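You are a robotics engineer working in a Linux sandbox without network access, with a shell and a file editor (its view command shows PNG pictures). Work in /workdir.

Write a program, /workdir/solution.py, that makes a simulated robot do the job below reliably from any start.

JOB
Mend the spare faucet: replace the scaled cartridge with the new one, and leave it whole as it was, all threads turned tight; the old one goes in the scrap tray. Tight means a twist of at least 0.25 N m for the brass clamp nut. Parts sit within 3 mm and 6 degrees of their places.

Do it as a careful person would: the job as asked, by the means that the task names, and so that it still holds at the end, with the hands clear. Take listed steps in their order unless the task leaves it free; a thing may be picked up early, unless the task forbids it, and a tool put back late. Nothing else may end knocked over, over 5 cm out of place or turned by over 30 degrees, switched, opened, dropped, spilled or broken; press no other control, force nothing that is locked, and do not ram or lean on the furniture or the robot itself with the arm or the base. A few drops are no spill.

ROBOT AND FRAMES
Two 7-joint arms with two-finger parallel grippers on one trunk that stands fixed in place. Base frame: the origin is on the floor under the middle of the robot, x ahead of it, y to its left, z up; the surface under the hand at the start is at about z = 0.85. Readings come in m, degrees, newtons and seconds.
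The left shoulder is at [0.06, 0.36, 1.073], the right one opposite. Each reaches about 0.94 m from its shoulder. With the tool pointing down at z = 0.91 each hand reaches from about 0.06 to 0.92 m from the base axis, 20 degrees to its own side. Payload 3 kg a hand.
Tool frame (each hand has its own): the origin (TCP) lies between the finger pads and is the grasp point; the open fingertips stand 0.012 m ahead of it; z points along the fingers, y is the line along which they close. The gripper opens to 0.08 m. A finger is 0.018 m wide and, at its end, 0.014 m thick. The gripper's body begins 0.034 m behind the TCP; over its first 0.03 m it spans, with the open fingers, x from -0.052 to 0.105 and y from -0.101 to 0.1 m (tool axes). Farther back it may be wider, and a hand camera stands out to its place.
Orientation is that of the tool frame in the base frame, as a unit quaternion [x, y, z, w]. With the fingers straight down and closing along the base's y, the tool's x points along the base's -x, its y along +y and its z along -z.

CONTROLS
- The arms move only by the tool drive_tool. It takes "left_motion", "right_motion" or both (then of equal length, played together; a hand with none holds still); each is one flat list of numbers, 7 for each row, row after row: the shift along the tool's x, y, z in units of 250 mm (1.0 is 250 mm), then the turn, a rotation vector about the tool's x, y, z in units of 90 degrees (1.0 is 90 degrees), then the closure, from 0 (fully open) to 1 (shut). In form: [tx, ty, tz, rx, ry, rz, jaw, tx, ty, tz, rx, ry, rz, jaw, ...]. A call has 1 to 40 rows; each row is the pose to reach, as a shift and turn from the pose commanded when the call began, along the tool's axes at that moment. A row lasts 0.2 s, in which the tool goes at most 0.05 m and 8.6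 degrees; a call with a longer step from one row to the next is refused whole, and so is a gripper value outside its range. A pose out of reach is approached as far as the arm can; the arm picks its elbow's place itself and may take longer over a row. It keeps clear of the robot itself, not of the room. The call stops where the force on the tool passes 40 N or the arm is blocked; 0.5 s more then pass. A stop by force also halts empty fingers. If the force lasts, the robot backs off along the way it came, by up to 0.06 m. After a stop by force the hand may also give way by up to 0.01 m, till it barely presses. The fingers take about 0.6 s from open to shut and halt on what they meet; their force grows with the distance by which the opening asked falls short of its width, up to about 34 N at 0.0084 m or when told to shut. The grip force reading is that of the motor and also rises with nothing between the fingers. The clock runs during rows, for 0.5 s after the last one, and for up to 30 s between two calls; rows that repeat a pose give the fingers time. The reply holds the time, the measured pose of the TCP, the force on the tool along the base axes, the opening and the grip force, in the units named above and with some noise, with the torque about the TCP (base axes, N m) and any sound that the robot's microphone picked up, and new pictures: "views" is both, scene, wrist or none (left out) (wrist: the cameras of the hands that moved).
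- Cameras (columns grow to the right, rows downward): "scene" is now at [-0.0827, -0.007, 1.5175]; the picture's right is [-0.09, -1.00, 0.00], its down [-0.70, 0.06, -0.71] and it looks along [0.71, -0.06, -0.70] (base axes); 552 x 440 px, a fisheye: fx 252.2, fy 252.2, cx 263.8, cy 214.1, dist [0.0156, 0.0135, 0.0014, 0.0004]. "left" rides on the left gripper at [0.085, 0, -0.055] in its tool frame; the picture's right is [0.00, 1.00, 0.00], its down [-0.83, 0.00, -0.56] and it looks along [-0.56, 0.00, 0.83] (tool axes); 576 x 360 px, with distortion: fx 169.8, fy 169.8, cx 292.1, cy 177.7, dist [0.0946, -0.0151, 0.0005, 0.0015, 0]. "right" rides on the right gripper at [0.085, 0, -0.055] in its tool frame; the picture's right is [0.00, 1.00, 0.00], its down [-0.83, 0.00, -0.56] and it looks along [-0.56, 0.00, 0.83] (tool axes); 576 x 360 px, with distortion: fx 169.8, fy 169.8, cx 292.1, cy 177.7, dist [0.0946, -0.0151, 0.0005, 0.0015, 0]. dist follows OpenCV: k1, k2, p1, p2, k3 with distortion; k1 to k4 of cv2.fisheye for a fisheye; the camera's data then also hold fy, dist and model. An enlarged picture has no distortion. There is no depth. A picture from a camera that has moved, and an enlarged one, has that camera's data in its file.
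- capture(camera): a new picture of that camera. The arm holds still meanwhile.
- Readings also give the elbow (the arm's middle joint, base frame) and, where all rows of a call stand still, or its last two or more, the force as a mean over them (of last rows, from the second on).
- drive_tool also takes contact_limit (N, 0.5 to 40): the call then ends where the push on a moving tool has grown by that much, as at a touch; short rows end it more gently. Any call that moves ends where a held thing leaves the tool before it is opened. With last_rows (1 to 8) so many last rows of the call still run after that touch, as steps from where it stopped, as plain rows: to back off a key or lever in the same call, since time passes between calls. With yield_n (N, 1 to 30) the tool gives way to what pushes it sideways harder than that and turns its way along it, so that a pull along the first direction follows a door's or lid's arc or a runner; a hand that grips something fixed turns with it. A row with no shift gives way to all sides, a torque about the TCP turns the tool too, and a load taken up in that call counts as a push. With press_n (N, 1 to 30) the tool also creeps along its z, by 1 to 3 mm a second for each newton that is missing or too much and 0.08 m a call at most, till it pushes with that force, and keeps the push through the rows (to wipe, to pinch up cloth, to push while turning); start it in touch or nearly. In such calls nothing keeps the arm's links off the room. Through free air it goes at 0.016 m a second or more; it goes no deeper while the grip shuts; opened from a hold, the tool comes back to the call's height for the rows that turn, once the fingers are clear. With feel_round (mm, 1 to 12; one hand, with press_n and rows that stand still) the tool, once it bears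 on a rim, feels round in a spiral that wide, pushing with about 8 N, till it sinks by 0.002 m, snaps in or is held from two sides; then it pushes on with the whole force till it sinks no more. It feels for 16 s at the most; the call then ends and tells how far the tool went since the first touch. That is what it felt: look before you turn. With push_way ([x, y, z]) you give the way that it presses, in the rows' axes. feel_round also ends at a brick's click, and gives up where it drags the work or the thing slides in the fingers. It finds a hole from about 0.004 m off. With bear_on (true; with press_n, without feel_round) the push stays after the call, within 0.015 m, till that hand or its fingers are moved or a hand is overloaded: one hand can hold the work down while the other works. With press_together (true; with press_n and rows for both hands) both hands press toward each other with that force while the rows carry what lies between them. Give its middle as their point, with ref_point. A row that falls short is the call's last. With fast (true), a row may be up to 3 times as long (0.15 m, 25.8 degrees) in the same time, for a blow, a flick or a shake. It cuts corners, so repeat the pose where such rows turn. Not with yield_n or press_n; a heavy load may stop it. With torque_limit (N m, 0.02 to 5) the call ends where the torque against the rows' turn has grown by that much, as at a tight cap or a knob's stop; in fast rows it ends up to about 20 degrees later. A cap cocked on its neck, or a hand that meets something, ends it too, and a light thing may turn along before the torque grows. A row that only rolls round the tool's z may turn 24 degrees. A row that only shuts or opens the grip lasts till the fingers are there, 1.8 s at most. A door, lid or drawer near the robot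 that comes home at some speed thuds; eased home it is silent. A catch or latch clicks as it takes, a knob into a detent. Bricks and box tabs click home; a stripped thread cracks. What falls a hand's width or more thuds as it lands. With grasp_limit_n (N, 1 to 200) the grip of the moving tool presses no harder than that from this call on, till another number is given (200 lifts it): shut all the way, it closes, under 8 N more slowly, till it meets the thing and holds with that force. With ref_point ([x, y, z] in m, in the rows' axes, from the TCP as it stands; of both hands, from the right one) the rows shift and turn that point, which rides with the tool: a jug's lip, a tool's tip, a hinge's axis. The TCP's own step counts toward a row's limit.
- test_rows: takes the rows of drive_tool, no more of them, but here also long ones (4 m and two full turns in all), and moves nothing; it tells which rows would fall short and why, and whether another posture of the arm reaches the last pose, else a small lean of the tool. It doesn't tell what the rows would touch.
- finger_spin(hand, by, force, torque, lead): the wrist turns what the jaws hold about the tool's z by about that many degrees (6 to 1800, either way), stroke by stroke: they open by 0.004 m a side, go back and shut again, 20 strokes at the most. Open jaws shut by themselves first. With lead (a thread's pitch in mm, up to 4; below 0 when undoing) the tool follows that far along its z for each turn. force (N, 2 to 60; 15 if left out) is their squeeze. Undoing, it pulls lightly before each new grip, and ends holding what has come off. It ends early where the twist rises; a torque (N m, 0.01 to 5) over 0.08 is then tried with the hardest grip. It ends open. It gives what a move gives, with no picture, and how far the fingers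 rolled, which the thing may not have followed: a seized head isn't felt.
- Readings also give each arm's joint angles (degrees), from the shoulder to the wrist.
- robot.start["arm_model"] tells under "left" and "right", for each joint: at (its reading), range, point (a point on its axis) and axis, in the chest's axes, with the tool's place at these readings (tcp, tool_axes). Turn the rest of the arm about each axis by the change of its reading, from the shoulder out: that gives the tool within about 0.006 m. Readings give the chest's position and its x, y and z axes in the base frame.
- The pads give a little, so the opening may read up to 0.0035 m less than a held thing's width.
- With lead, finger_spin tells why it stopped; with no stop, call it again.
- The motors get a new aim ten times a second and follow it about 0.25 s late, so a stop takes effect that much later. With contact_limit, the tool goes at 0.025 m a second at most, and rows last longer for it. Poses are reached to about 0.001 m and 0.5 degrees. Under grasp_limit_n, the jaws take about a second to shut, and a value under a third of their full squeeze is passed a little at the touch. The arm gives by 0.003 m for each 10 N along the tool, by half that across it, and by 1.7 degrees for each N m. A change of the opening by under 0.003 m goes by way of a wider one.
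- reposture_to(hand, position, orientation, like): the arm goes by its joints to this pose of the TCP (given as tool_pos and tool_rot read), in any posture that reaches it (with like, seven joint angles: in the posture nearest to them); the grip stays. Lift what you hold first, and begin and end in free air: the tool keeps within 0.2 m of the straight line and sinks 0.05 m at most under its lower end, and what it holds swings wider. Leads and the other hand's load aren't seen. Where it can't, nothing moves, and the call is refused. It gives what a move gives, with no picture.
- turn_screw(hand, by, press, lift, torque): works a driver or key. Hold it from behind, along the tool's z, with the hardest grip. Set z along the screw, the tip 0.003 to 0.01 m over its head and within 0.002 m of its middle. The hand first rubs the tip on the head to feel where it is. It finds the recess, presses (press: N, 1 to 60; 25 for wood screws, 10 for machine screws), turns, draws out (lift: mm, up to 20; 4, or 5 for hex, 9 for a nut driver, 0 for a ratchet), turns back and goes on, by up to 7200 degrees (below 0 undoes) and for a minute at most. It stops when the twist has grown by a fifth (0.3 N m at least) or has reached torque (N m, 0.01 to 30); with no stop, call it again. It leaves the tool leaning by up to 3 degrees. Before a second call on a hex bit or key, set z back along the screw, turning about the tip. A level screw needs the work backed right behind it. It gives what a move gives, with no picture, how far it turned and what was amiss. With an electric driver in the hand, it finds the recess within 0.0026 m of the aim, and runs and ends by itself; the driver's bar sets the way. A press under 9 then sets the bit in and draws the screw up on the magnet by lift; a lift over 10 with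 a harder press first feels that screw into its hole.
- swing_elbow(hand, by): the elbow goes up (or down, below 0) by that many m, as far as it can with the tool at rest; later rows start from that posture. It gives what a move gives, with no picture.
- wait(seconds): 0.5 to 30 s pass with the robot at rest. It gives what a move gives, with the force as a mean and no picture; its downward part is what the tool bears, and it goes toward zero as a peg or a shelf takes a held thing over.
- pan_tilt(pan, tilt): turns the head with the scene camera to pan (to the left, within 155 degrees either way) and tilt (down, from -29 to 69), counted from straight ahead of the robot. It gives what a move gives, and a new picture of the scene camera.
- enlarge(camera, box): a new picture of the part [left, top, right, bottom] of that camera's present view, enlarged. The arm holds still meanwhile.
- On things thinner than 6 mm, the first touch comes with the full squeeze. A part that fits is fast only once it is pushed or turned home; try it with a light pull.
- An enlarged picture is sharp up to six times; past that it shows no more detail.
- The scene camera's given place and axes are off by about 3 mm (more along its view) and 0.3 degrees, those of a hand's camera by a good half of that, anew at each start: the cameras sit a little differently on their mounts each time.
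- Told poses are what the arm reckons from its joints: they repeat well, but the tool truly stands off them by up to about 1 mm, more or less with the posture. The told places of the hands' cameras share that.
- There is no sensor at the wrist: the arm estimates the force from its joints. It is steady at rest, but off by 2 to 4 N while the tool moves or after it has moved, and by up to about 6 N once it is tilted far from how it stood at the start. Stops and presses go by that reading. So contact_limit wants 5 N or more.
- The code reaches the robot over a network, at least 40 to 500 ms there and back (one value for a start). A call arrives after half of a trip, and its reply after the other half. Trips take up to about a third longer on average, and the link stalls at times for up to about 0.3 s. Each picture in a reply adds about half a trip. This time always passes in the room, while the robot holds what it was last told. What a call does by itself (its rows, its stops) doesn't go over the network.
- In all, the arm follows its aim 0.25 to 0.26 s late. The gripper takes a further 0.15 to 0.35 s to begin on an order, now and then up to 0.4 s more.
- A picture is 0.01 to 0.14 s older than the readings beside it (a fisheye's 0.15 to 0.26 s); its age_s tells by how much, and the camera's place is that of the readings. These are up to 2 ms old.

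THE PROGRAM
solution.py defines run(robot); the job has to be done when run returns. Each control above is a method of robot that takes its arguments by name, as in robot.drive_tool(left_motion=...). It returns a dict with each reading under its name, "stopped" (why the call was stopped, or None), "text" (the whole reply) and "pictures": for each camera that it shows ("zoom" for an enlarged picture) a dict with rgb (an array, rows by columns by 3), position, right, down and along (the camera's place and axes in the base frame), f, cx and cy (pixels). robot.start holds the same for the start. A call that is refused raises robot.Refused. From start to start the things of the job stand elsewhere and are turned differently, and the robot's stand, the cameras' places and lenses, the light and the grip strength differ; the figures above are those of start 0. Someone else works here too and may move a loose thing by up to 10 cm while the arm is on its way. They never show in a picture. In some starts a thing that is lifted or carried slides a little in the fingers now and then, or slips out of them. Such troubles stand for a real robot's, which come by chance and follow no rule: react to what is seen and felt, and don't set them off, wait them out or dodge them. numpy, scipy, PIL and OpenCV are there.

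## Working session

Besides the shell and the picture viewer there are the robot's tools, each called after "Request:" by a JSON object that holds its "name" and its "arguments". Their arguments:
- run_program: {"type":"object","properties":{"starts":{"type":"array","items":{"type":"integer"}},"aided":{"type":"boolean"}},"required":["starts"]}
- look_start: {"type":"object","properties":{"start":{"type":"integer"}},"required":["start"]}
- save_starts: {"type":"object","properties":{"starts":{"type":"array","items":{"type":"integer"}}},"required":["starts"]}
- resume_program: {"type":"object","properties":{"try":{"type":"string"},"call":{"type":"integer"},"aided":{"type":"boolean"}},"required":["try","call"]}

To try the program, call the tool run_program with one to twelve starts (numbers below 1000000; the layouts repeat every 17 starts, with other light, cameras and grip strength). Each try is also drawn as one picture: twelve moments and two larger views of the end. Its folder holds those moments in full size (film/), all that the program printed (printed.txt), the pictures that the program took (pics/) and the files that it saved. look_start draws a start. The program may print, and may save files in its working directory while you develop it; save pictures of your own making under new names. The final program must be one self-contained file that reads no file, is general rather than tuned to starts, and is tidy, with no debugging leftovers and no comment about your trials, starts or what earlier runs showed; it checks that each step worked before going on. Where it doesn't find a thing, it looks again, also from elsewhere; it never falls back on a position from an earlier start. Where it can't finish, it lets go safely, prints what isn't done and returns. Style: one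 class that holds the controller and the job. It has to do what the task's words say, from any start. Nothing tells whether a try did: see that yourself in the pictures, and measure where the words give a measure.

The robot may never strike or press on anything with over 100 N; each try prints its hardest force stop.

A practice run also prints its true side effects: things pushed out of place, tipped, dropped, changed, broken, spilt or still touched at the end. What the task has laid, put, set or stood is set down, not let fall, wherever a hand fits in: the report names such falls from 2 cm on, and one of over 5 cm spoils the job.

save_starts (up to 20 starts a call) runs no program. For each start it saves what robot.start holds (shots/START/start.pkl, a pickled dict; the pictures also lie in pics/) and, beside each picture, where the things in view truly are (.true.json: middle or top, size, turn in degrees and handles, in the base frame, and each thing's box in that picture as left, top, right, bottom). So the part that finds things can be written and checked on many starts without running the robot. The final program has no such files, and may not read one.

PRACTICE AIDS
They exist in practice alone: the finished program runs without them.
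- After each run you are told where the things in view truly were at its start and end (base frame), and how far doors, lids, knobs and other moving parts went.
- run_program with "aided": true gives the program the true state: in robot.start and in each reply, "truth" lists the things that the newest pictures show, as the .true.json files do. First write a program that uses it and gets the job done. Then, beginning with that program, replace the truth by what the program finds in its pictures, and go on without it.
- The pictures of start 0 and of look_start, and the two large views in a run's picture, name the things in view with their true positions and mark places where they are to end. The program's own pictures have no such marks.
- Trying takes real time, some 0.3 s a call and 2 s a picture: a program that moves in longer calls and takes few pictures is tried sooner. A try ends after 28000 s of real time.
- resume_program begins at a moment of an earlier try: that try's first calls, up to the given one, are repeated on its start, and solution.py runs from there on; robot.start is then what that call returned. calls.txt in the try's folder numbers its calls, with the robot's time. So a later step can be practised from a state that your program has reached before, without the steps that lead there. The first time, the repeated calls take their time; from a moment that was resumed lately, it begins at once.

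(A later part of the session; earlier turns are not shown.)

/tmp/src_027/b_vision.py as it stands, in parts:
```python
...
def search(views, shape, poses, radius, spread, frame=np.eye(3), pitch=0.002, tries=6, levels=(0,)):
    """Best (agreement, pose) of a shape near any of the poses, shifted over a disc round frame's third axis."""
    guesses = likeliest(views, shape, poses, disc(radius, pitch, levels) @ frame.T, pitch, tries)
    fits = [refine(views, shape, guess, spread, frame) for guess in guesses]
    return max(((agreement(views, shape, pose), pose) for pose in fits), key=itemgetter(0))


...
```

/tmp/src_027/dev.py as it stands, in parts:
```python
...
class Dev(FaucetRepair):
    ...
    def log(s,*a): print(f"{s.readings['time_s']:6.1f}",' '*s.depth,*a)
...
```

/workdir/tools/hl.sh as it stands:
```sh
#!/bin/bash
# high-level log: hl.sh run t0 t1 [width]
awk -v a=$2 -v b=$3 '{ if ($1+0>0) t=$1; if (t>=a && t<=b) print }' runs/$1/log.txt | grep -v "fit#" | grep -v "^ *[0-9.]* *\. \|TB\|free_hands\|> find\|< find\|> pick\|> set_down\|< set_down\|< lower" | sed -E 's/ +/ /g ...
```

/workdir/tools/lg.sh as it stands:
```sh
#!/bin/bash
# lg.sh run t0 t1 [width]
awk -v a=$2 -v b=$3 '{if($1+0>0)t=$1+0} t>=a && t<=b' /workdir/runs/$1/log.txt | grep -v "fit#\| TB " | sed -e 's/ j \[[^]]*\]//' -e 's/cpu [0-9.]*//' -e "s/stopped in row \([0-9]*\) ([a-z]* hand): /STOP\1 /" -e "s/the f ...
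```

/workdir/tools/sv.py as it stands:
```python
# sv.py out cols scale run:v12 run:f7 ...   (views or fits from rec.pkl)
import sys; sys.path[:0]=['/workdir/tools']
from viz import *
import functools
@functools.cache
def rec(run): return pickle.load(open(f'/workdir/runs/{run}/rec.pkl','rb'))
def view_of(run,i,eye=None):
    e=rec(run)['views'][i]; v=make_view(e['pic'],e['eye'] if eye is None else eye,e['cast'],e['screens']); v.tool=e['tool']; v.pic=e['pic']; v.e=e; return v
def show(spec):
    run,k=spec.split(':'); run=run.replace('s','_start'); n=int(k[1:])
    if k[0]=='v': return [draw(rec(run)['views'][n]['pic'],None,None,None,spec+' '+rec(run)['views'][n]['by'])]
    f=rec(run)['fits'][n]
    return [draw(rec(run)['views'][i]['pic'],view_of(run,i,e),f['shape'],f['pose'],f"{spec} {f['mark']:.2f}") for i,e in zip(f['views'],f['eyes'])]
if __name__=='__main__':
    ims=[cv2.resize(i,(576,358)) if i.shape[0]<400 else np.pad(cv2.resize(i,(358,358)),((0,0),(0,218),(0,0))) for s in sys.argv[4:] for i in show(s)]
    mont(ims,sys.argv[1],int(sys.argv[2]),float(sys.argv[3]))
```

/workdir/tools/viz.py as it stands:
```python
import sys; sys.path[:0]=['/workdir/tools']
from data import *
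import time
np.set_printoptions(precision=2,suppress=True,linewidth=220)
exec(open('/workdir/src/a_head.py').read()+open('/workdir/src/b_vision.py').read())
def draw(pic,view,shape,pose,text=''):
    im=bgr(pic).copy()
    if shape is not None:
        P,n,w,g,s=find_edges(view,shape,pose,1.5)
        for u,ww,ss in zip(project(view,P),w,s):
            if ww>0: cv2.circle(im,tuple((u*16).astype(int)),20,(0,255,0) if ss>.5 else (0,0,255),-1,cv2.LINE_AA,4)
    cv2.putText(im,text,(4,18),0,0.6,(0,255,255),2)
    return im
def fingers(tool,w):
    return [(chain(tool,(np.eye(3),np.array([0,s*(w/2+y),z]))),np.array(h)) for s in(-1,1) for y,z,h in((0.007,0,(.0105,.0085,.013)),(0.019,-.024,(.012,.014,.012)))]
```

```bash
cd /workdir; f(){ grep -n "TRUE\|MOVED\|INJECT" runs/$1/log.txt | awk -v a=$2 '{t=$2+0; if (t==0) {split($1,q,":"); t=q[2]+0}; if (t>=a) print}' | grep -i "$3" | sed -E 's/ +/ /g; s/ cpu [0-9.]+//; s/ z \[[0-9., -]*\]//; s/cost=.*TRUE/TRUE/; s/\(.*\) TRUE/TRUE/' | cut -c1-130 | head -$4; echo ====; }; f 027_start35 1069 "new cart\|MOVED cart" 4; f 027_start37 1122 cover 24; f 027_start39 1583 nut 5; tools/hl.sh 027_start36 84 420 170 | grep -v "examine\|suspects" | head -50
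```

```text
765:1069.1 INJECT new cartridge
782:1078.9 < inspect new cartridge TRUE [181. 91. 58.] tilt 90 yaw -149.0
786:1086.4 < suspects new cartridge TRUE [181. 91. 58.] tilt 90 yaw -149.0
791:1093.0 < examine new cartridge TRUE [181. 91. 58.] tilt 90 yaw -149.0
====
906:1122.1 INJECT chrome cover
923:1132.3 < inspect chrome cover TRUE [506. 276. 873.] tilt 166 yaw 84.0
927:1142.3 < suspects chrome cover TRUE [506. 276. 873.] tilt 166 yaw 84.0
932:1149.4 < examine chrome cover TRUE [506. 276. 873.] tilt 166 yaw 84.0
933:1149.4 < find chrome cover TRUE [506. 276. 873.] tilt 166 yaw 84.0
934:1149.4 < plan_grasp chrome cover TRUE [506. 276. 873.] tilt 166 yaw 84.0
937:1159.9 < confirm chrome cover True TRUE [506. 276. 873.] tilt 166 yaw 84.0
945:1167.8 < pick chrome cover left TRUE [505. 276. 903.] tilt 166 yaw 83.0
964:1195.7 < suspects chrome cover TRUE [424. 90. 875.] tilt 90 yaw -70.0
969:1202.4 < examine chrome cover TRUE [424. 90. 875.] tilt 90 yaw -70.0
970:1202.4 < find chrome cover TRUE [424. 90. 875.] tilt 90 yaw -70.0
971:1202.4 < plan_grasp chrome cover TRUE [424. 90. 875.] tilt 90 yaw -70.0
974:1212.2 < confirm chrome cover True TRUE [424. 90. 875.] tilt 90 yaw -70.0
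981:1219.9 < pick chrome cover left TRUE [424. 89. 904.] tilt 90 yaw -70.0
1001:1239.6 < inspect chrome cover TRUE [180. 13. 70.] tilt 90 yaw 174.0
1005:1250.0 < suspects chrome cover TRUE [180. 13. 70.] tilt 90 yaw 174.0
1010:1256.6 < examine chrome cover TRUE [180. 13. 70.] tilt 90 yaw 174.0
1015:1267.0 < examine chrome cover TRUE [180. 13. 70.] tilt 90 yaw 174.0
1020:1276.9 < examine chrome cover TRUE [180. 13. 70.] tilt 90 yaw 174.0
1025:1287.4 < examine chrome cover TRUE [180. 13. 70.] tilt 90 yaw 174.0
1032:1308.1 < examine chrome cover TRUE [180. 13. 70.] tilt 90 yaw 174.0
1034:1317.9 < suspects chrome cover TRUE [180. 13. 70.] tilt 90 yaw 174.0
1039:1326.4 < examine chrome cover TRUE [180. 13. 70.] tilt 90 yaw 174.0
1041:1336.1 < suspects chrome cover TRUE [180. 13. 70.] tilt 90 yaw 174.0
====
980:1583.3 INJECT clamp nut
997:1595.2 < inspect clamp nut TRUE [210. 342. 14.] tilt 0 yaw -126.0
1001:1605.5 < suspects clamp nut TRUE [210. 342. 14.] tilt 0 yaw -126.0
1006:1614.0 < examine clamp nut TRUE [210. 342. 14.] tilt 0 yaw -126.0
1011:1625.8 < examine clamp nut TRUE [210. 342. 14.] tilt 0 yaw -126.0
====
 84.5 INJECT lever
the lever slipped out of the fingers; taking the step up again
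 88.2 > take_off lever
 88.2 > inspect lever
 94.8 hunt#19 v[21, 22] 0.43 [ 598.5 96.6 1008.4] lean 89.2@-17 x@-106.9
 94.8 < inspect lever TRUE [367. -36. 863.] tilt 176 yaw -133.0
 129.7 hunt#20 v[25, 26] 0.91 [388.8 -11.9 877. ] lean 174.9@-126 x@-133.5
 129.7 < plan_grasp lever cost=136.3 hand=left tool=[388. -13. 867.8] lean 160.0@45 x@-133.2 opening=0.05587 width=0.0357 TRUE [367. -36. 863.] tilt 176 yaw -133.0
 161.7 < confirm lever True TRUE [367. -36. 863.] tilt 176 yaw -133.0
 169.9 hunt#23 v[28] 0.58 [406. 3.6 906.2] lean 174.9@-171 x@-132.8
 169.9 < in_hand True [-5.8 -0.3 -6.4] lean 155.2@180 x@-179.8 
 169.9 < pick lever left TRUE [367. -35. 892.] tilt 176 yaw -133.0
 169.9 < plan_set_down ([392. 4. 850.], 280, 100) 
 169.9 > lower left [392. 4. 850.] 280 100
 179.2 < in_hand True [-4.7 -0.3 -7.5] lean 156.6@-180 x@-179.6 
 185.9 MOVED faucet lever [0.375, -0.004, 0.897] 86 -> [0.22, -0.034, 0.06] 32
 190.9 MOVED faucet lever [0.22, -0.034, 0.06] 32 -> [0.285, -0.01, 0.014] 90
 210.6 hunt#25 v[32, 33] 0.31 [716. 59.9 850.4] lean 59.5@169 x@-97.3
 236.6 hunt#26 v[34, 35] 0.40 [709.8 31.1 868.3] lean 81.3@165 x@-104.7
 266.5 hunt#27 v[36, 37] 0.36 [304.9 415.7 852.1] lean 45.9@180 x@-46.7
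 295.4 hunt#28 v[38, 39] 0.34 [310.7 373.8 860.8] lean 56.0@180 x@-112.6
 327.7 hunt#29 v[40, 41] 0.33 [368.8 52.1 855.6] lean 46.9@-180 x@-117.1
 364.2 hunt#30 v[44, 45] 0.42 [249.7 462.1 866.8] lean 85.1@0 x@-89.2
 397.4 hunt#31 v[46, 47] 0.32 [ 682.5 -134.4 852.9] lean 60.6@-90 x@165.9
```

```bash
cd /workdir; tools/lg.sh 027_start37 1200 1236 200; echo; tools/lg.sh 027_start36 169 186 200
```

```text
1202.4 . 604 drive l 13 [433. 101. 963.5] y-89.9 t0.4 F [-0.7, -2.1, -1.1] Tz 0.1 w 0.0796 0.0 
1202.4 hunt#159 v[182, 183] 0.65 [406.7 83.5 874.6] lean 90.0@20 x@-69.9
1202.4 < examine chrome cover (0.6516, [406.7 83.5 874.6] lean 90.0@20 x@-69.9) TRUE [424. 90. 875.] tilt 90 yaw -70.0 z [0.842, 0.908]
1202.4 < find chrome cover TRUE [424. 90. 875.] tilt 90 yaw -70.0 z [0.842, 0.908]
1202.4 < plan_grasp chrome cover cost=46.57 hand=left tool=[426.4 90.8 874.6] lean 140.0@-160 x@-159.8 opening=0.0688 width=0.0488 TRUE [424. 90. 875.] tilt 90 yaw -70.0 z [0.842, 0.908]
1212.2 . 606 drive l 21 [469.1 106.2 928.2] y20.3 t40.0 F [1.6, -0.4, -2.0] Tz 0.18 w 0.0684 0.1 
1212.2 < confirm chrome cover True TRUE [424. 90. 875.] tilt 90 yaw -70.0 z [0.842, 0.908]
1213.5 . 608 drive l 2 [451.2 100.3 905.1] y20.3 t40.0 F [1.1, -0.9, -2.3] Tz 0.14 w 0.0684 0.0 
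1216.1 . 609 drive l 10 {cl: 8} [426.8 90.6 874.4] y20.3 t40.0 F [0.3, 0.0, -3.3] Tz 0.23 w 0.0684 0.1 
1217.8 . 610 drive l 1 [426.9 90.6 874.5] y20.3 t40.0 F [0.5, -0.1, -3.1] Tz 0.23 w 0.0486 35.2 
1219.9 . 611 drive l 7 {cl: 12} [427.2 90.7 904. ] y20.3 t40.0 F [2.2, -0.8, -3.8] Tz 0.11 w 0.0486 35.1 
1219.9 < in_hand True [16.1 -0.4 13.7] lean 49.6@-0 x@-26.5 
1219.9 < pick chrome cover left TRUE [424. 89. 904.] tilt 90 yaw -70.0 z [0.871, 0.937]
1219.9 > set_down left
1219.9 < plan_set_down ([416. 88. 850.], 60, 20) 
1219.9 > lower left [416. 88. 850.] 60 20
1223.0 . 613 drive l 15 [422.7 89.7 947.8] y33.8 t20.2 F [0.1, -0.6, -1.0] Tz 0.18 w 0.0 21.9 STOP7 the held thing left the tool; the commanded pose is now the measured one heard: thud
the chrome cover slipped out of the fingers; taking the step up again
1223.0 > free_hands <bound method traced.<locals>.f of <<run_path>.Dev object at 0x7f36248d1be0>>
1223.0 < free_hands 
1223.0 > put_on chrome cover
1223.0 > inspect chrome cover
1227.8 . 614 drive l 18 [ 450.7 450.7 1219. ] y-45.0 t0.2 F [0.5, -1.0, -2.5] Tz 0.02 w 0.0796 0.0 
1232.7 . 615 repos l 0 {'hand': 'left', 'position': [0.4507, 0.4507, 1.219], 'orientation': [0.383, 0.924, -0.001, -0.001], 'like': [2.1, -28.2, -0.1, 124.3, -0.1, 84.0, 2.0]} [ 450.6 450.2 1218.9] y-

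 169.9 . 75 drive l 7 {cl: 12} [387.8 -13.2 898. ] y47.0 t20.1 F [-1.4, -0.8, -0.7] Tz -0.09 w 0.0355 42.6 
 169.9 hunt#23 v[28] 0.58 [406. 3.6 906.2] lean 174.9@-171 x@-132.8
 169.9 < in_hand True [-5.8 -0.3 -6.4] lean 155.2@180 x@-179.8 
 169.9 < pick lever left TRUE [367. -35. 892.] tilt 176 yaw -133.0 z [0.872, 0.913]
 169.9 > set_down left
 169.9 < plan_set_down ([392. 4. 850.], 280, 100) 
 169.9 > lower left [392. 4. 850.] 280 100
 179.2 . 77 drive l 23 [393.5 -2.4 937.6] y-79.7 t55.2 F [-0.8, -1.1, -0.4] Tz -0.13 w 0.0355 42.8 
 179.2 < in_hand True [-4.7 -0.3 -7.5] lean 156.6@-180 x@-179.6 
 182.2 . 79 drive l 11 {cl: 10} [393.4 -1.9 885.6] y-79.9 t56.3 F [-0.3, 1.1, 0.7] Tz 0.01 w 0.0355 42.9 
 183.3 . 80 drive l 15 {cl: 5} [393.5 -2.3 883.9] y-79.8 t56.5 F [-1.4, 1.1, 2.9] Tz -0.13 w 0.0355 43.0 STOP3 touch
 184.5 . 81 drive l 1 [393.5 -2.3 883.9] y-79.8 t56.5 F [-1.2, 0.8, 2.0] Tz -0.11 w 0.0537 0.1 
 185.9 MOVED faucet lever [0.375, -0.004, 0.897] 86 -> [0.22, -0.034, 0.06] 32
 185.9 . 82 drive l 4 [403.1 -59.7 922.2] y-79.8 t56.5 F [-1.5, 0.2, 1.3] Tz -0.18 w 0.0536 0.1 heard: thud
 185.9 < lower 
 185.9 < set_down 
 185.9 > pick lever (left, right)
 185.9 > find lever
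```

```bash
cd /workdir; tools/hl.sh 027_start33 611 890 190 | grep -v "suspects\|> examine\|< examine\|> inspect\|find_tray" | head -40; echo =====; tools/hl.sh 027_start35 833 950 190 | grep -v "suspects\|> examine\|< examine\|> inspect\|find_tray" | head -20;  echo =====; tools/hl.sh 027_start35 1693 1800 190 | grep -v "suspects\|> examine\|< examine\|> inspect\|find_tray" | head -24
```

```text
 611.4 INJECT cartridge
the slipped out of the fingers; taking the step up again
 616.3 > scrap cartridge
 639.5 hunt#73 v[76, 77] 0.41 [ 608.7 129.9 1023.8] lean 145.5@-102 x@21.2
 639.5 < inspect TRUE [517. 92. 869.] tilt 121 yaw -1.0
 662.1 hunt#74 v[80, 81] 0.68 [520.7 66.8 883.7] lean 119.7@99 x@13.7
 662.1 < plan_grasp cost=349.5 hand=right tool=[516.6 92.5 868.8] lean 180.0@0 x@173.9 opening=0.08 width=None TRUE [517. 92. 869.] tilt 121 yaw -1.0
 679.5 < confirm True TRUE [517. 92. 869.] tilt 121 yaw -1.0
 684.6 MOVED faucet lever [0.466, 0.05, 0.861] 21 -> [0.46, 0.048, 0.866] 0
 684.6 MOVED [0.517, 0.092, 0.869] 121 -> [0.514, 0.098, 0.862] 90
the fingers met something on their way in; taking the step up again
 686.9 > scrap cartridge
 705.4 hunt#80 v[84, 85] 0.48 [ 578.5 91.4 1005.7] lean 146.6@29 x@-40.5
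 705.4 < inspect TRUE [514. 98. 862.] tilt 90 yaw 6.0
 728.6 hunt#81 v[88, 89] 0.65 [518.5 69.4 864.9] lean 93.1@97 x@7.4
 728.6 < plan_grasp cost=449.5 hand=right tool=[514.6 99.1 865.7] lean 180.0@0 x@172.4 opening=0.08 width=None TRUE [514. 98. 862.] tilt 90 yaw 6.0
 747.4 < confirm True TRUE [514. 98. 862.] tilt 90 yaw 6.0
the fingers met something on their way in; taking the step up again
 754.7 > scrap cartridge
 773.4 hunt#87 v[92, 93] 0.41 [ 607.8 127.3 1019.5] lean 149.7@-113 x@20.3
 773.4 < inspect TRUE [514. 98. 862.] tilt 90 yaw 6.0
 796.2 hunt#88 v[96, 97] 0.65 [518.4 69.3 865.2] lean 93.4@97 x@7.2
 796.2 < plan_grasp cost=599 hand=right tool=[514.7 99. 865.9] lean 180.0@0 x@172.3 opening=0.08 width=None TRUE [514. 98. 862.] tilt 90 yaw 6.0
 815.0 < confirm True TRUE [514. 98. 862.] tilt 90 yaw 6.0
the fingers met something on their way in; taking the step up again
 822.0 > scrap cartridge
 840.5 hunt#94 v[100, 101] 0.41 [ 609.3 117.8 1004. ] lean 145.7@-125 x@17.3
 840.5 < inspect TRUE [514. 98. 862.] tilt 90 yaw 6.0
 863.5 hunt#95 v[104, 105] 0.64 [518.5 69.3 865. ] lean 93.3@97 x@7.3
 863.5 < plan_grasp cost=748.8 hand=right tool=[514.6 99. 865.7] lean 180.0@0 x@172.3 opening=0.08 width=None TRUE [514. 98. 862.] tilt 90 yaw 6.0
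 881.6 < confirm True TRUE [514. 98. 862.] tilt 90 yaw 6.0
the fingers met something on their way in; taking the step up again
 888.9 RESULT FAIL given up
 888.9 > put_on new cartridge
 888.9 < plan_grasp new cost=0.1604 hand=left tool=[405.2 170.7 888.9] lean 179.9@-160 x@109.9 opening=0.0448 width=0.0248 TRUE [406. 170. 886.] tilt 0 yaw -97.0
=====
 833.0 INJECT cartridge
 834.6 MOVED faucet lever [0.603, 0.026, 0.866] 0 -> [0.596, 0.02, 0.861] 21
the slipped out of the fingers; taking the step up again
 836.7 > scrap cartridge
 856.1 hunt#100 v[110, 111] 0.43 [ 705.6 115.5 1021.7] lean 147.8@33 x@-67.6
 856.1 < inspect TRUE [546. 52. 863.] tilt 99 yaw -58.0
 878.3 hunt#102 v[114, 115] 0.69 [571.3 66.5 868.9] lean 101.6@-150 x@-93.0
 878.3 < plan_grasp cost=125.8 hand=right tool=[529.7 42.7 865.7] lean 175.0@-150 x@-150.3 opening=0.0298 width=0.0097 TRUE [546. 52. 863.] tilt 99 yaw -58.0
 892.0 < confirm True TRUE [546. 52. 863.] tilt 99 yaw -58.0
the fingers met something on their way in; taking the step up again
 897.7 > scrap cartridge
 913.5 hunt#108 v[118, 119] 0.43 [ 715.1 120.5 1006.1] lean 150.4@64 x@43.1
 913.5 < inspect TRUE [546. 52. 863.] tilt 99 yaw -58.0
 929.0 hunt#110 v[122, 123] 0.69 [571.2 66.4 869.4] lean 101.6@-151 x@-93.2
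 929.0 < plan_grasp cost=104.5 hand=left tool=[543.4 50.8 867.9] lean 155.0@29 x@29.4 opening=0.0448 width=0.0248 TRUE [546. 52. 863.] tilt 99 yaw -58.0
 936.6 < confirm True TRUE [546. 52. 863.] tilt 99 yaw -58.0
the fingers met something on their way in; taking the step up again
 943.8 > scrap cartridge
=====
1693.2 INJECT cover
the cover slipped out of the fingers; taking the step up again
1696.9 > put_on cover
1703.2 hunt#212 v[260, 261] 0.32 [ 741.5 137.2 1006.7] lean 73.9@-168 x@-77.7
1703.2 < inspect cover TRUE [622. 93. 874.] tilt 90 yaw 137.0
1724.0 hunt#213 v[264, 265] 0.37 [586.4 64. 863.3] lean 92.4@-100 x@-11.1
1732.1 hunt#214 v[266, 267] 0.37 [585. 64.7 866.3] lean 92.3@-97 x@-8.2
1741.3 hunt#215 v[268, 269] 0.67 [634.2 106.6 874. ] lean 90.0@-133 x@-43.1
1741.3 < plan_grasp cover cost=39.69 hand=left tool=[619.9 91.3 878.9] lean 128.6@58 x@30.8 opening=0.07109 width=0.0488 TRUE [622. 93. 874.] tilt 90 yaw 137.0
1748.1 < confirm cover True TRUE [622. 93. 874.] tilt 90 yaw 137.0
the fingers met something on their way in; taking the step up again
1754.9 > put_on cover
1762.1 hunt#221 v[271, 272] 0.33 [ 734.5 108.9 1015.5] lean 109.9@-159 x@-70.5
1762.1 < inspect cover TRUE [622. 93. 874.] tilt 90 yaw 137.0
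1777.5 hunt#222 v[275, 276] 0.68 [634.2 106.5 874.3] lean 89.4@-134 x@-42.8
1777.5 < plan_grasp cover cost=47.6 hand=left tool=[619.7 91.3 879.2] lean 147.2@24 x@-125.5 opening=0.07091 width=0.0488 TRUE [622. 93. 874.] tilt 90 yaw 137.0
1786.8 < confirm cover True TRUE [622. 93. 874.] tilt 90 yaw 137.0
the fingers met something on their way in; taking the step up again
1792.8 > put_on cover
```

```bash
cd /workdir; tools/lg.sh 027_start33 747 755 200; tools/lg.sh 027_start35 892 898 200; tools/lg.sh 027_start35 936 944 200; tools/lg.sh 027_start35 1748 1755 200; python3 tools/sv.py v/a.png 3 1 027s33:v88 027s33:v89 027s33:v90 027s35:v114 027s35:v115 027s35:v116 027s35:v268 027s35:v269 027s35:v270
```

```text
 747.4 . 293 drive r 23 [514. 99.2 935.4] y-7.3 t0.2 F [0.0, -0.8, -0.3] Tz -0.2 w 0.08 0.0 
 747.4 < confirm scaled cartridge True TRUE [514. 98. 862.] tilt 90 yaw 6.0 z [0.848, 0.877]
 750.0 . 295 drive r 3 [511. 97.2 906.1] y-10.4 t0.3 F [-0.3, 0.1, -0.1] Tz -0.03 w 0.08 0.0 
 752.4 . 296 drive r 10 {cl: 8} [511.1 97. 888.2] y-10.4 t0.2 F [-1.3, 0.4, 0.7] Tz 0.05 w 0.08 0.2 STOP7 touch
the fingers met something on their way in; taking the step up again
 752.4 > free_hands <bound method traced.<locals>.f of <<run_path>.Dev object at 0x7f32723a9be0>>
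 754.7 . 297 drive r 6 [510.8 96.7 958.5] y-10.3 t0.2 F [-1.4, 1.7, -1.2] Tz -0.12 w 0.08 0.0 
 754.7 < free_hands 
 754.7 > scrap scaled cartridge
 754.7 > find_tray
 892.0 . 364 drive r 21 [535.4 46.3 935.5] y29.9 t4.8 F [-0.9, 0.9, -0.4] Tz 0.14 w 0.0292 0.0 
 892.0 < confirm scaled cartridge True TRUE [546. 52. 863.] tilt 99 yaw -58.0 z [0.842, 0.884]
 893.3 . 366 drive r 2 [534.6 44.8 906. ] y28.9 t4.9 F [-1.3, -1.4, 0.5] Tz 0.07 w 0.0292 0.1 
 896.0 . 367 drive r 10 {cl: 8} [532.4 44.5 873.4] y28.9 t4.9 F [-1.7, -0.6, 1.2] Tz 0.23 w 0.0292 0.0 STOP10 touch
the fingers met something on their way in; taking the step up again
 896.0 > free_hands <bound method traced.<locals>.f of <<run_path>.Dev object at 0x7f27648c9be0>>
 897.7 . 368 drive r 6 [537.7 46. 943.3] y28.9 t4.9 F [-2.6, -0.2, -0.3] Tz -0.01 w 0.0292 0.0 
 897.7 < free_hands 
 897.7 > scrap scaled cartridge
 897.7 > find_tray
 936.6 . 385 drive l 13 [520.4 34.7 934. ] y-150.3 t25.0 F [-0.5, 1.3, 0.4] Tz -0.15 w 0.0449 0.0 
 936.6 < confirm scaled cartridge True TRUE [546. 52. 863.] tilt 99 yaw -58.0 z [0.842, 0.884]
 937.8 . 387 drive l 2 [531.9 40.9 907.7] y-151.2 t25.0 F [-2.5, 1.3, -0.8] Tz -0.19 w 0.0449 0.1 
 938.6 . 388 drive l 1 [531.2 40.5 906.7] y-151.2 t24.9 F [-1.4, 2.6, -1.7] Tz -0.15 w 0.0449 0.1 
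 939.4 . 389 drive l 1 [528.7 43. 904.6] y-151.8 t25.1 F [-0.8, -1.5, -0.2] Tz 0.08 w 0.0449 0.1 
 942.0 . 390 drive l 10 {cl: 8} [541.9 49.2 874.8] y-151.8 t25.1 F [-1.7, 0.6, 0.2] Tz -0.03 w 0.0449 0.0 STOP10 touch
the fingers met something on their way in; taking the step up again
 942.0 > free_hands <bound method traced.<locals>.f of <<run_path>.Dev object at 0x7f27648c9be0>>
 943.8 . 391 drive l 6 [514.5 35. 938.5] y-151.8 t25.1 F [-0.6, 1.6, -3.1] Tz -0.27 w 0.0449 0.1 
 943.8 < free_hands 
 943.8 > scrap scaled cartridge
 943.8 > find_tray
1748.1 . 798 drive l 11 [590.6 43.5 922.9] y-139.3 t51.3 F [-1.2, 2.6, 0.3] Tz -0.29 w 0.0707 0.1 
1748.1 < confirm chrome cover True TRUE [622. 93. 874.] tilt 90 yaw 137.0 z [0.843, 0.906]
1749.3 . 800 drive l 2 [602.2 63. 904.2] y-139.8 t51.3 F [-2.0, 0.8, -0.9] Tz -0.31 w 0.0707 0.0 
1750.1 . 801 drive l 1 [602.2 63. 904.1] y-139.8 t51.3 F [-1.6, 1.4, -0.6] Tz -0.31 w 0.0707 0.1 
1750.8 . 802 drive l 1 [602.7 64.4 904.2] y-140.3 t51.3 F [-0.6, 2.0, -2.3] Tz -0.26 w 0.0707 0.1 
1753.2 . 803 drive l 10 {cl: 8} [614.4 82.5 886.4] y-140.3 t51.2 F [-2.4, 2.7, 1.2] Tz -0.37 w 0.0707 0.1 STOP9 touch
the fingers met something on their way in; taking the step up again
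1753.2 > free_hands <bound method traced.<locals>.f of <<run_path>.Dev object at 0x7f27648c9be0>>
1754.9 . 804 drive l 6 [585.3 36.5 930.4] y-140.3 t51.3 F [-0.8, 1.2, -1.5] Tz -0.15 w 0.0707 0.1 
1754.9 < free_hands 
1754.9 > put_on chrome cover
1754.9 > inspect chrome cover
```

View /workdir/v/a.png

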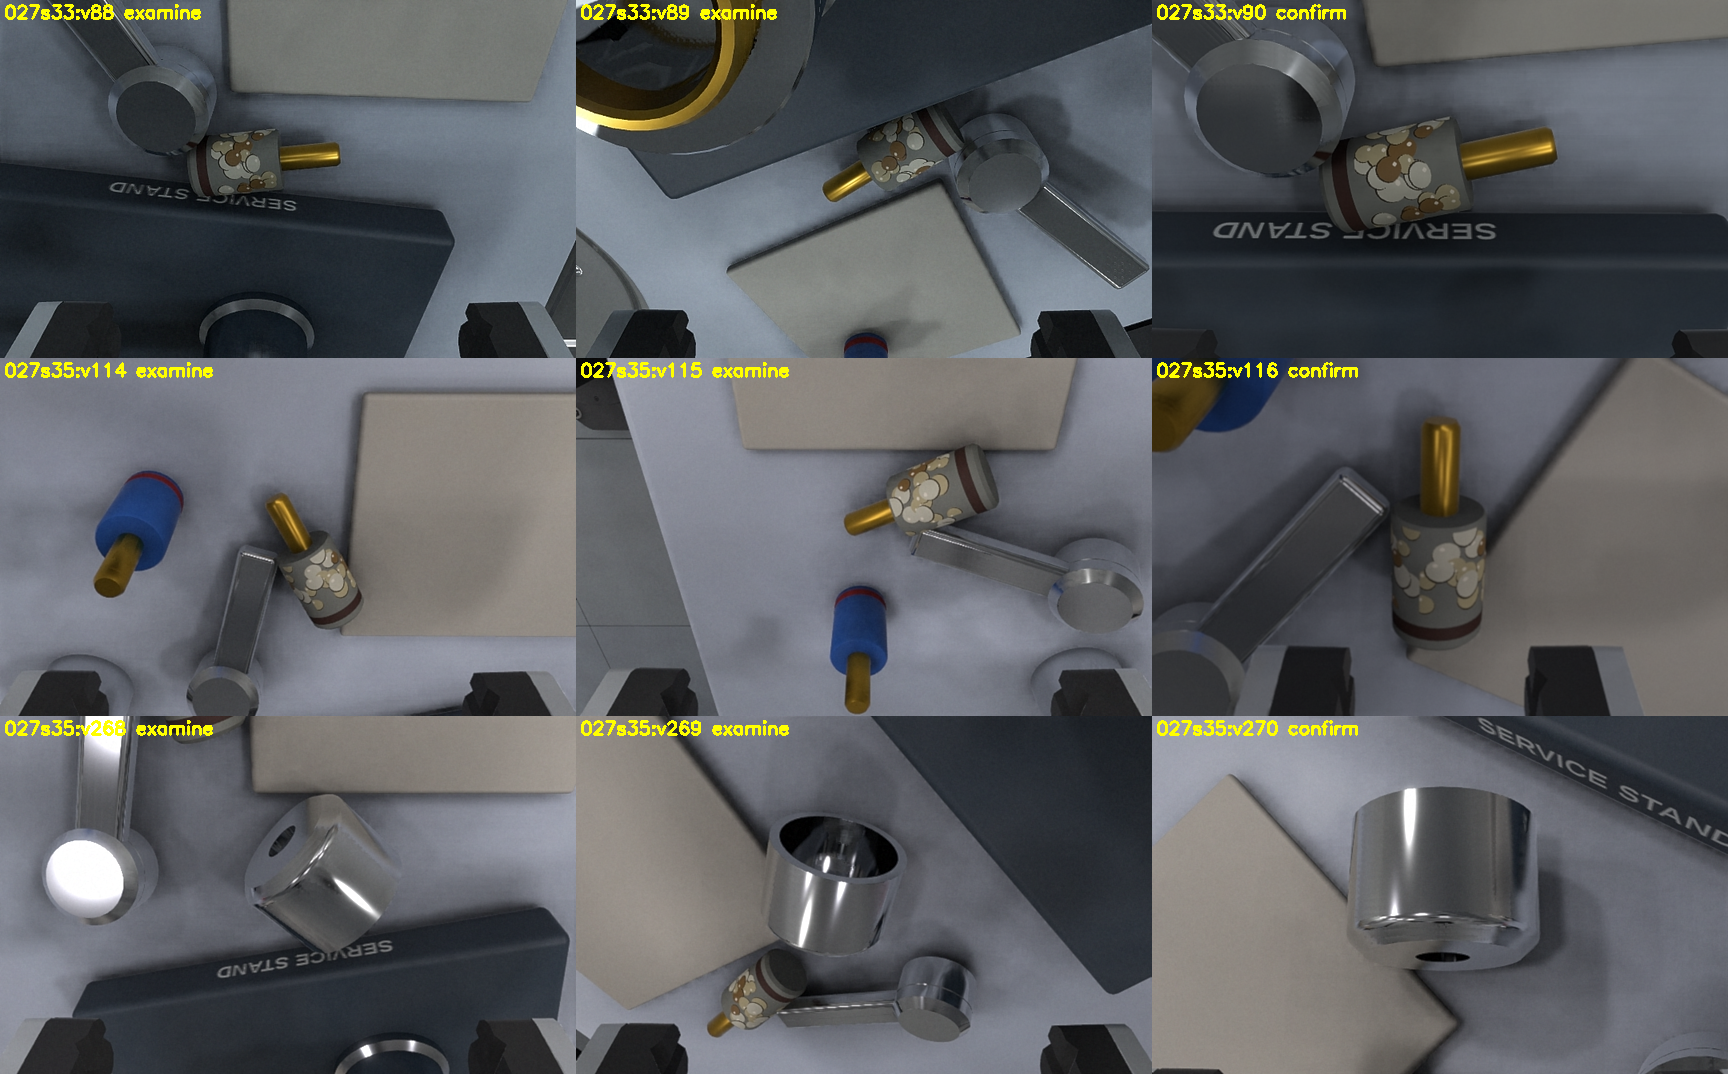

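```bash
cd /workdir; cat runs/027_start37/printed.txt | cut -c1-300; tools/hl.sh 027_start37 903 1110 170 | grep -v "suspects\|> examine\|< examine\|> inspect\|hunt#" | head -40; tools/lg.sh 027_start37 1600 1640 170
```

```text
['chrome cover: given up']
 903.9 INJECT nut
 905.4 MOVED [0.669, -0.142, 0.884] 0 -> [0.669, -0.147, 0.884] 0
 905.4 MOVED scrap tray [0.67, -0.141, 0.865] 0 -> [0.671, -0.148, 0.865] 0
the nut slipped out of the fingers; taking the step up again
 907.6 > put_on nut
 914.4 < inspect nut TRUE [714. 5. 871.] tilt 90 yaw -69.0
 930.5 < plan_grasp nut cost=97.28 hand=left tool=[717.6 6.1 871. ] lean 180.0@-69 x@-158.6 opening=0.06137 width=0.041 TRUE [714. 5. 871.] tilt 90 yaw -69.0
 939.3 < confirm nut True TRUE [714. 5. 871.] tilt 90 yaw -69.0
 948.7 < in_hand True [17.8 -0.5 -0. ] lean 89.6@0 x@-88.5 
 948.7 < pick nut left TRUE [714. 5. 900.] tilt 90 yaw -69.0
 948.7 < plan_set_down ([416. 88. 850.], 140, 90) 
 948.7 > lower left [416. 88. 850.] 140 90
 956.1 < in_hand True [16.8 -0.5 0.8] lean 91.2@0 x@-93.6 
 964.5 MOVED brass nut [0.413, 0.079, 0.87] 90 -> [0.42, 0.087, 0.871] 90
 979.7 < plan_grasp nut cost=49.25 hand=left tool=[418.3 90.1 870.7] lean 160.0@-40 x@139.8 opening=0.06139 width=0.041 TRUE [421. 88. 871.] tilt 90 yaw 50.0
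 986.8 < confirm nut True TRUE [421. 88. 871.] tilt 90 yaw 50.0
 994.8 < in_hand True [-17.2 -0.3 7.4] lean 67.9@-180 x@62.8 
 994.8 < pick nut left TRUE [422. 88. 901.] tilt 90 yaw 50.0
 994.8 < plan_set_down ([416. 88. 850.], -140, 20) 
 994.8 > lower left [416. 88. 850.] -140 20
 999.7 < in_hand True [-17.6 -0.4 7.5] lean 68.0@-180 x@63.0 
1025.2 < plan_grasp nut cost=0.2612 hand=left tool=[411.3 77.3 867.8] lean 179.5@-171 x@98.8 opening=0.06138 width=0.041 TRUE [411. 77. 864.] tilt 0 yaw -27.0
1031.1 < confirm nut True TRUE [411. 77. 864.] tilt 0 yaw -27.0
1039.2 < in_hand True [ 0.2 -0.2 18.3] lean 0.0@-165 x@81.6 
1039.2 < pick nut left TRUE [411. 78. 894.] tilt 0 yaw -27.0
1039.2 > insert nut
1042.6 < in_hand True [ 0.4 -0.2 18.2] lean 0.0@-162 x@81.5 
1049.3 < insert nut TRUE [658. 211. 977.] tilt 0 yaw -35.0
1049.3 > screw_down
1097.0 < tighten 0.798 
The nut took a twist of 0.80 N m.
1098.1 < screw_down 
1106.3 < inspect nut [657.1 211.3 958. ] lean 0.1@-150 x@-96.0 TRUE [657. 212. 972.] tilt 0 yaw -60.0
1106.3 < is_home nut True TRUE [657. 212. 972.] tilt 0 yaw -60.0
1106.3 < put_on nut True TRUE [657. 212. 972.] tilt 0 yaw -60.0
1106.3 RESULT ok nut 217
1106.3 > put_on cover
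1106.3 < plan_grasp cover cost=0.5298 hand=left tool=[547.9 268.8 870.7] lean 179.9@58 x@147.8 opening=0.0688 width=0.0488 TRUE [548. 269. 867.] tilt 0 yaw 71.0
1610.5 . 771 drive l 15 [525.2 158. 938.9] y7.9 t6.2 F [0.4, -1.0, 0.0] Tz 0.09 w 0.056 0.0 
1610.5 < confirm lever True TRUE [563. 159. 872.] tilt 7 yaw 9.0 z [0.849, 0.895]
1611.8 . 773 drive l 2 [528.2 156.5 908.8] y7.8 t6.1 F [0.8, -1.3, 0.8] Tz 0.07 w 0.056 0.3 
1614.3 . 774 drive l 10 {cl: 8} [532.5 154.2 869.4] y7.8 t6.2 F [-0.2, -0.8, 2.2] Tz 0.08 w 0.056 0.1 
1616.0 . 775 drive l 1 [532.4 154.3 869.4] y7.8 t6.2 F [0.2, -1.1, 2.0] Tz 0.03 w 0.0356 34.8 
1618.1 . 776 drive l 7 {cl: 12} [532.1 154.4 898.3] y7.9 t6.1 F [0.5, 0.5, -0.5] Tz 0.08 w 0.0356 35.0 
1618.1 < in_hand True [-0.3 -0.2 17.4] lean 1.1@-157 x@0.8 
1618.1 < pick lever left TRUE [563. 159. 901.] tilt 7 yaw 9.0 z [0.878, 0.924]
1618.1 > insert lever
1622.1 . 778 drive l 16 [ 657.6 211. 1075.6] y-96.2 t1.0 F [0.9, -2.3, -0.9] Tz 0.13 w 0.0356 34.4 
1622.1 < in_hand True [-0.9 -0.2 17.7] lean 1.0@-159 x@1.1 
1623.7 . 781 drive l 3 [ 657.9 211.2 1032.7] y-97.4 t1.0 F [-1.1, -1.7, 0.8] Tz 0.11 w 0.0356 34.2 
1627.0 . 782 drive l 13 {cl: 6} [ 657.1 211.8 1009.4] y-97.4 t1.3 F [-1.0, 0.6, -1.0] Tz 0.13 w 0.0356 34.9 STOP13 touch
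1628.2 . 783 drive l 3 {cl: 14} [ 657.1 211.8 1009.4] y-97.4 t1.0 F [-5.0, 0.8, 3.7] Tz 0.13 w 0.0356 35.2 
1629.0 . 784 drive l 1 [ 657.1 211.8 1009.4] y-97.4 t1.0 F [-4.3, 0.0, -1.3] Tz 0.09 w 0.0356 34.8 
1630.2 . 785 drive l 1 [ 657.6 211.4 1010.1] y-97.4 t1.0 F [-0.1, 0.4, -0.4] Tz 0.09 w 0.0536 0.0 
1630.2 < insert lever TRUE [ 654. 181. 1009.] tilt 0 yaw -97.0 z [0.992, 1.025]
1631.5 . 786 drive l 4 [ 657.8 210.5 1079.9] y-97.4 t1.0 F [1.4, -1.0, -2.0] Tz 0.1 w 0.0536 0.0 
1631.5 > inspect lever
1633.2 . 787 drive l 3 [ 657.6 211.3 1088.7] y-96.2 t0.1 F [0.8, -1.3, -0.5] Tz 0.11 w 0.08 0.0 
1634.8 . 789 drive l 5 [ 657.3 212.1 1088.9] y4.1 t0.5 F [0.3, -1.4, 0.7] Tz 0.07 w 0.08 0.1 
1636.5 . 791 drive l 5 [ 657.5 211.1 1088.7] y-96.5 t0.4 F [-0.4, -2.1, -0.3] Tz 0.16 w 0.08 0.1 
1636.5 < inspect lever [657. 211.4 992.2] lean 0.1@90 x@-96.6 TRUE [ 654. 181. 1009.] tilt 0 yaw -97.0 z [0.992, 1.025]
1636.5 < is_home lever True TRUE [ 654. 181. 1009.] tilt 0 yaw -97.0 z [0.992, 1.025]
1636.5 < put_on lever True TRUE [ 654. 181. 1009.] tilt 0 yaw -97.0 z [0.992, 1.025]
1636.5 RESULT ok lever 98
```

View /workdir/runs/027_start37/film.png

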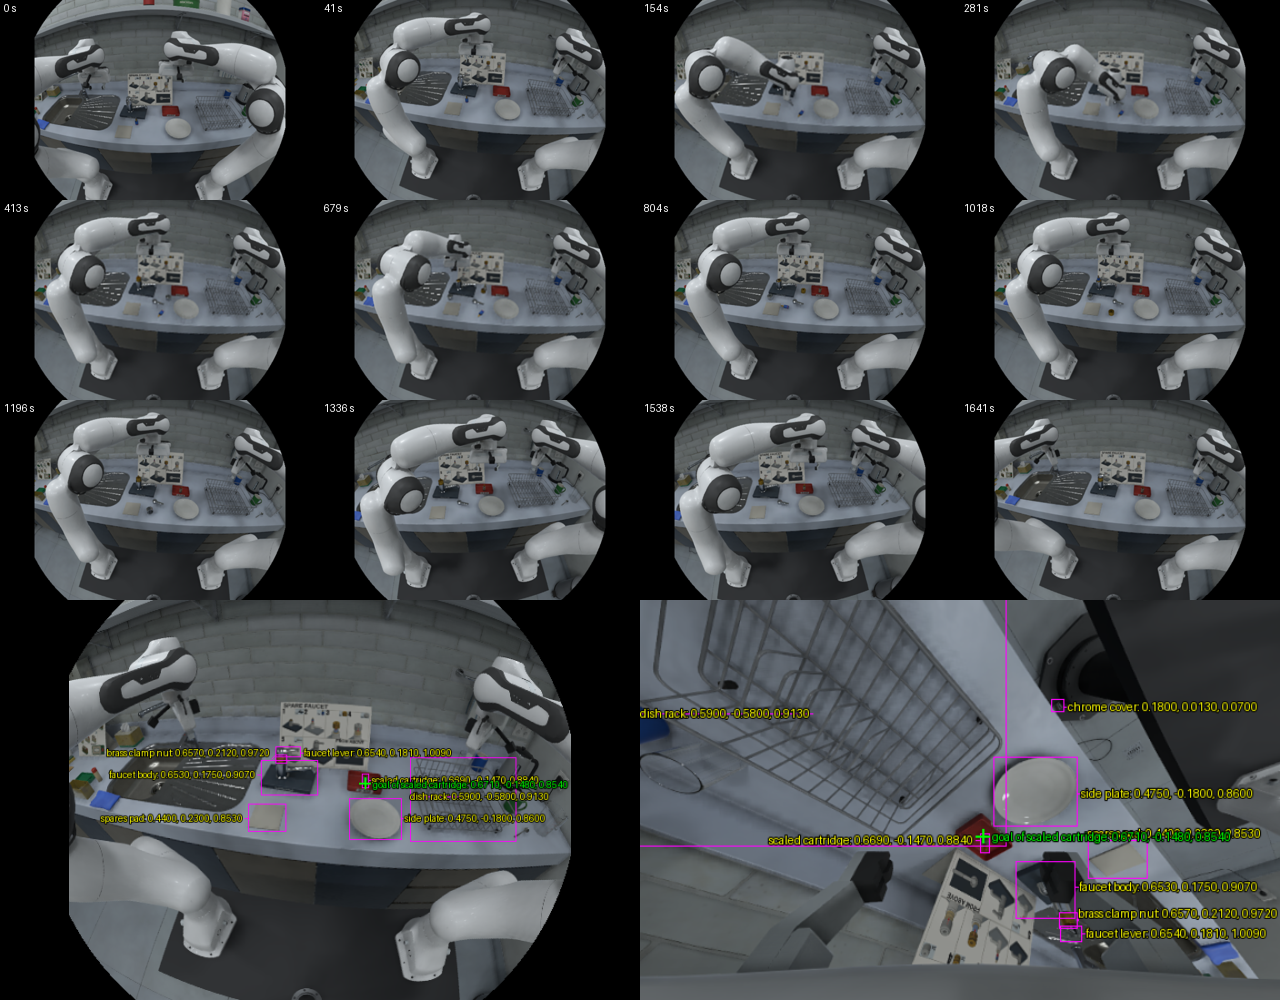

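```bash
cd /workdir; python3 - <<'E'
import re,glob
for d in sorted(glob.glob('runs/027_*')+glob.glob('runs/024_*')):
    L=open(d+'/log.txt').read().split('\n'); o=[]
    for i,l in enumerate(L):
        if 'INJECT' in l and i+1<len(L):
            m=re.search(r'\[\s*([-\d.]+)\s+([-\d.]+)\s+([-\d.]+)\s*\]',next(x for x in L[i+1:] if ' drive' in x))
            o.append(f"{l.split()[-1][:3]}:{float(m[3])-850:.0f}")
    print(d[5:],*o)
E
```

```text
024_start19 lev:160 cov:163 nut:210 car:129 car:133 nut:145 cov:213 lev:95
024_start22 lev:142 cov:178 nut:198 car:128 car:108 nut:95 cov:199 lev:179
024_start24 lev:202 cov:168 nut:210 car:188 car:188 nut:168 cov:100 lev:94
024_start25 lev:134 cov:145 nut:130 car:130 car:159 nut:132 cov:220 lev:145
024_start26 lev:117 cov:151 nut:153 car:122 car:120 nut:164 cov:206 lev:90
024_start27 lev:129 cov:128 nut:129 car:213 car:128 cov:103 lev:173
024_start29 lev:126 cov:116 nut:94 car:197 car:108 nut:145 cov:114 lev:183
024_start30 lev:146 cov:109 nut:204 car:213 car:151 nut:96 cov:135 lev:120
027_start31 lev:92 cov:158 nut:144 car:156 car:111 nut:192 cov:101 lev:220
027_start32 lev:198 cov:203 nut:95 car:220 car:195 nut:132 cov:126 lev:117
027_start33 lev:120 cov:209 nut:98 car:206 car:150 nut:154 cov:184 lev:93
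027_start34 lev:180 cov:207 nut:194 car:188 car:108 nut:95 cov:225 lev:142
027_start35 lev:207 cov:177 nut:151 car:217 car:126 nut:137 cov:135 lev:157
027_start36 lev:108 cov:161 nut:164 car:203 car:183 nut:117 cov:116
027_start37 lev:134 cov:116 nut:149 car:152 car:100 nut:148 cov:110 lev:206
027_start38 lev:198 cov:158 nut:196 car:163 car:125 nut:127 cov:173
027_start39 lev:120 cov:162 nut:173 car:182 car:154 nut:172 lev:97
027_start40 lev:135
```

```bash
cd /workdir; cat > tools/touch.py <<'E'
import re,glob,sys
for d in sorted(sum((glob.glob(f'runs/{p}_*') for p in sys.argv[1:]),[])):
    L=open(d+'/log.txt').read().split('\n'); o=[]; z=None; name=''
    for i,l in enumerate(L):
        m=re.search(r'> (take_off|put_on|scrap|survey) (.*)',l)
        if m: name=m[2].split()[-1][:3]
        m=re.search(r'> lower \w+ \[.*\] (\S+) (\S+)',l)
        if m: sl=m[2]
        if ' drive ' in l:
            m=re.search(r'\[\s*([-\d.]+)\s+([-\d.]+)\s+([-\d.]+)\s*\] y',l)
            if not m: continue
            if "'contact_limit': 5}" in l: o.append(f"{name}{'' if sl=='0' else '/'+sl}:{z-float(m[3]):.0f}"+(f"@{l.split()[0]}" if not 10<z-float(m[3])<18 else ''))
            z=float(m[3])
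    print(d[5:],len(o),*[x for x in o if '@' in x])
E
python3 tools/touch.py 021 024 026 027
```

```text
021_start101 5 car:8@272.2
021_start105 4
021_start108 5 car:10@263.1
021_start112 5
021_start113 5
021_start114 4
021_start115 5
021_start116 5
024_start19 9 car:9@604.2 nut/10:20@737.3
024_start22 10
024_start24 7
024_start25 14 lev:64@1546.6
024_start26 9
024_start27 20 lev/90:60@280.3 lev/100:32@340.4 lev/90:19@442.0 lev/44:28@660.5 car/100:9@1414.9 lev/90:66@2709.2
024_start29 15 lev/90:0@1531.4 lev/90:26@1597.9 lev/38:20@1716.1
024_start30 9 car/100:78@642.5
026_start201 5
026_start204 5
026_start205 51 lev/90:18@846.8 lev/90:63@917.2 lev/90:18@978.8 lev/90:62@1079.6 lev/90:21@1145.6 lev/90:55@1205.0 lev/90:20@1314.5 lev/90:20@1445.5 lev/90:36@1501.2 lev/90:19@1606.8 lev/90:22@1661.3 lev/90:20@1715.7 lev/90:18@1861.4 lev/90:20@1931.9 lev/90:22@2051.7 lev/90:20@2178.6 lev/90:19@2300.9 lev/90:54@2485.1 lev/38:21@3542.6
026_start206 5
026_start208 5
026_start209 5
026_start211 4
027_start31 15 car/8:18@949.2 nut/90:24@1115.6 lev/44:67@1828.3
027_start32 14 nut/44:21@1258.9
027_start33 9
027_start34 25 lev/90:19@330.2 lev/90:25@913.9 lev/90:10@1466.8 lev/44:38@1671.8
027_start35 20 lev/90:25@2105.9 lev/90:52@2861.6
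027_start36 8 lev/100:2@183.3
027_start37 13 lev/38:19@221.2
027_start38 12 lev:64@181.3 cov/100:9@315.2 cov/10:64@384.6 car/100:31@798.5
027_start39 9
027_start40 0
```

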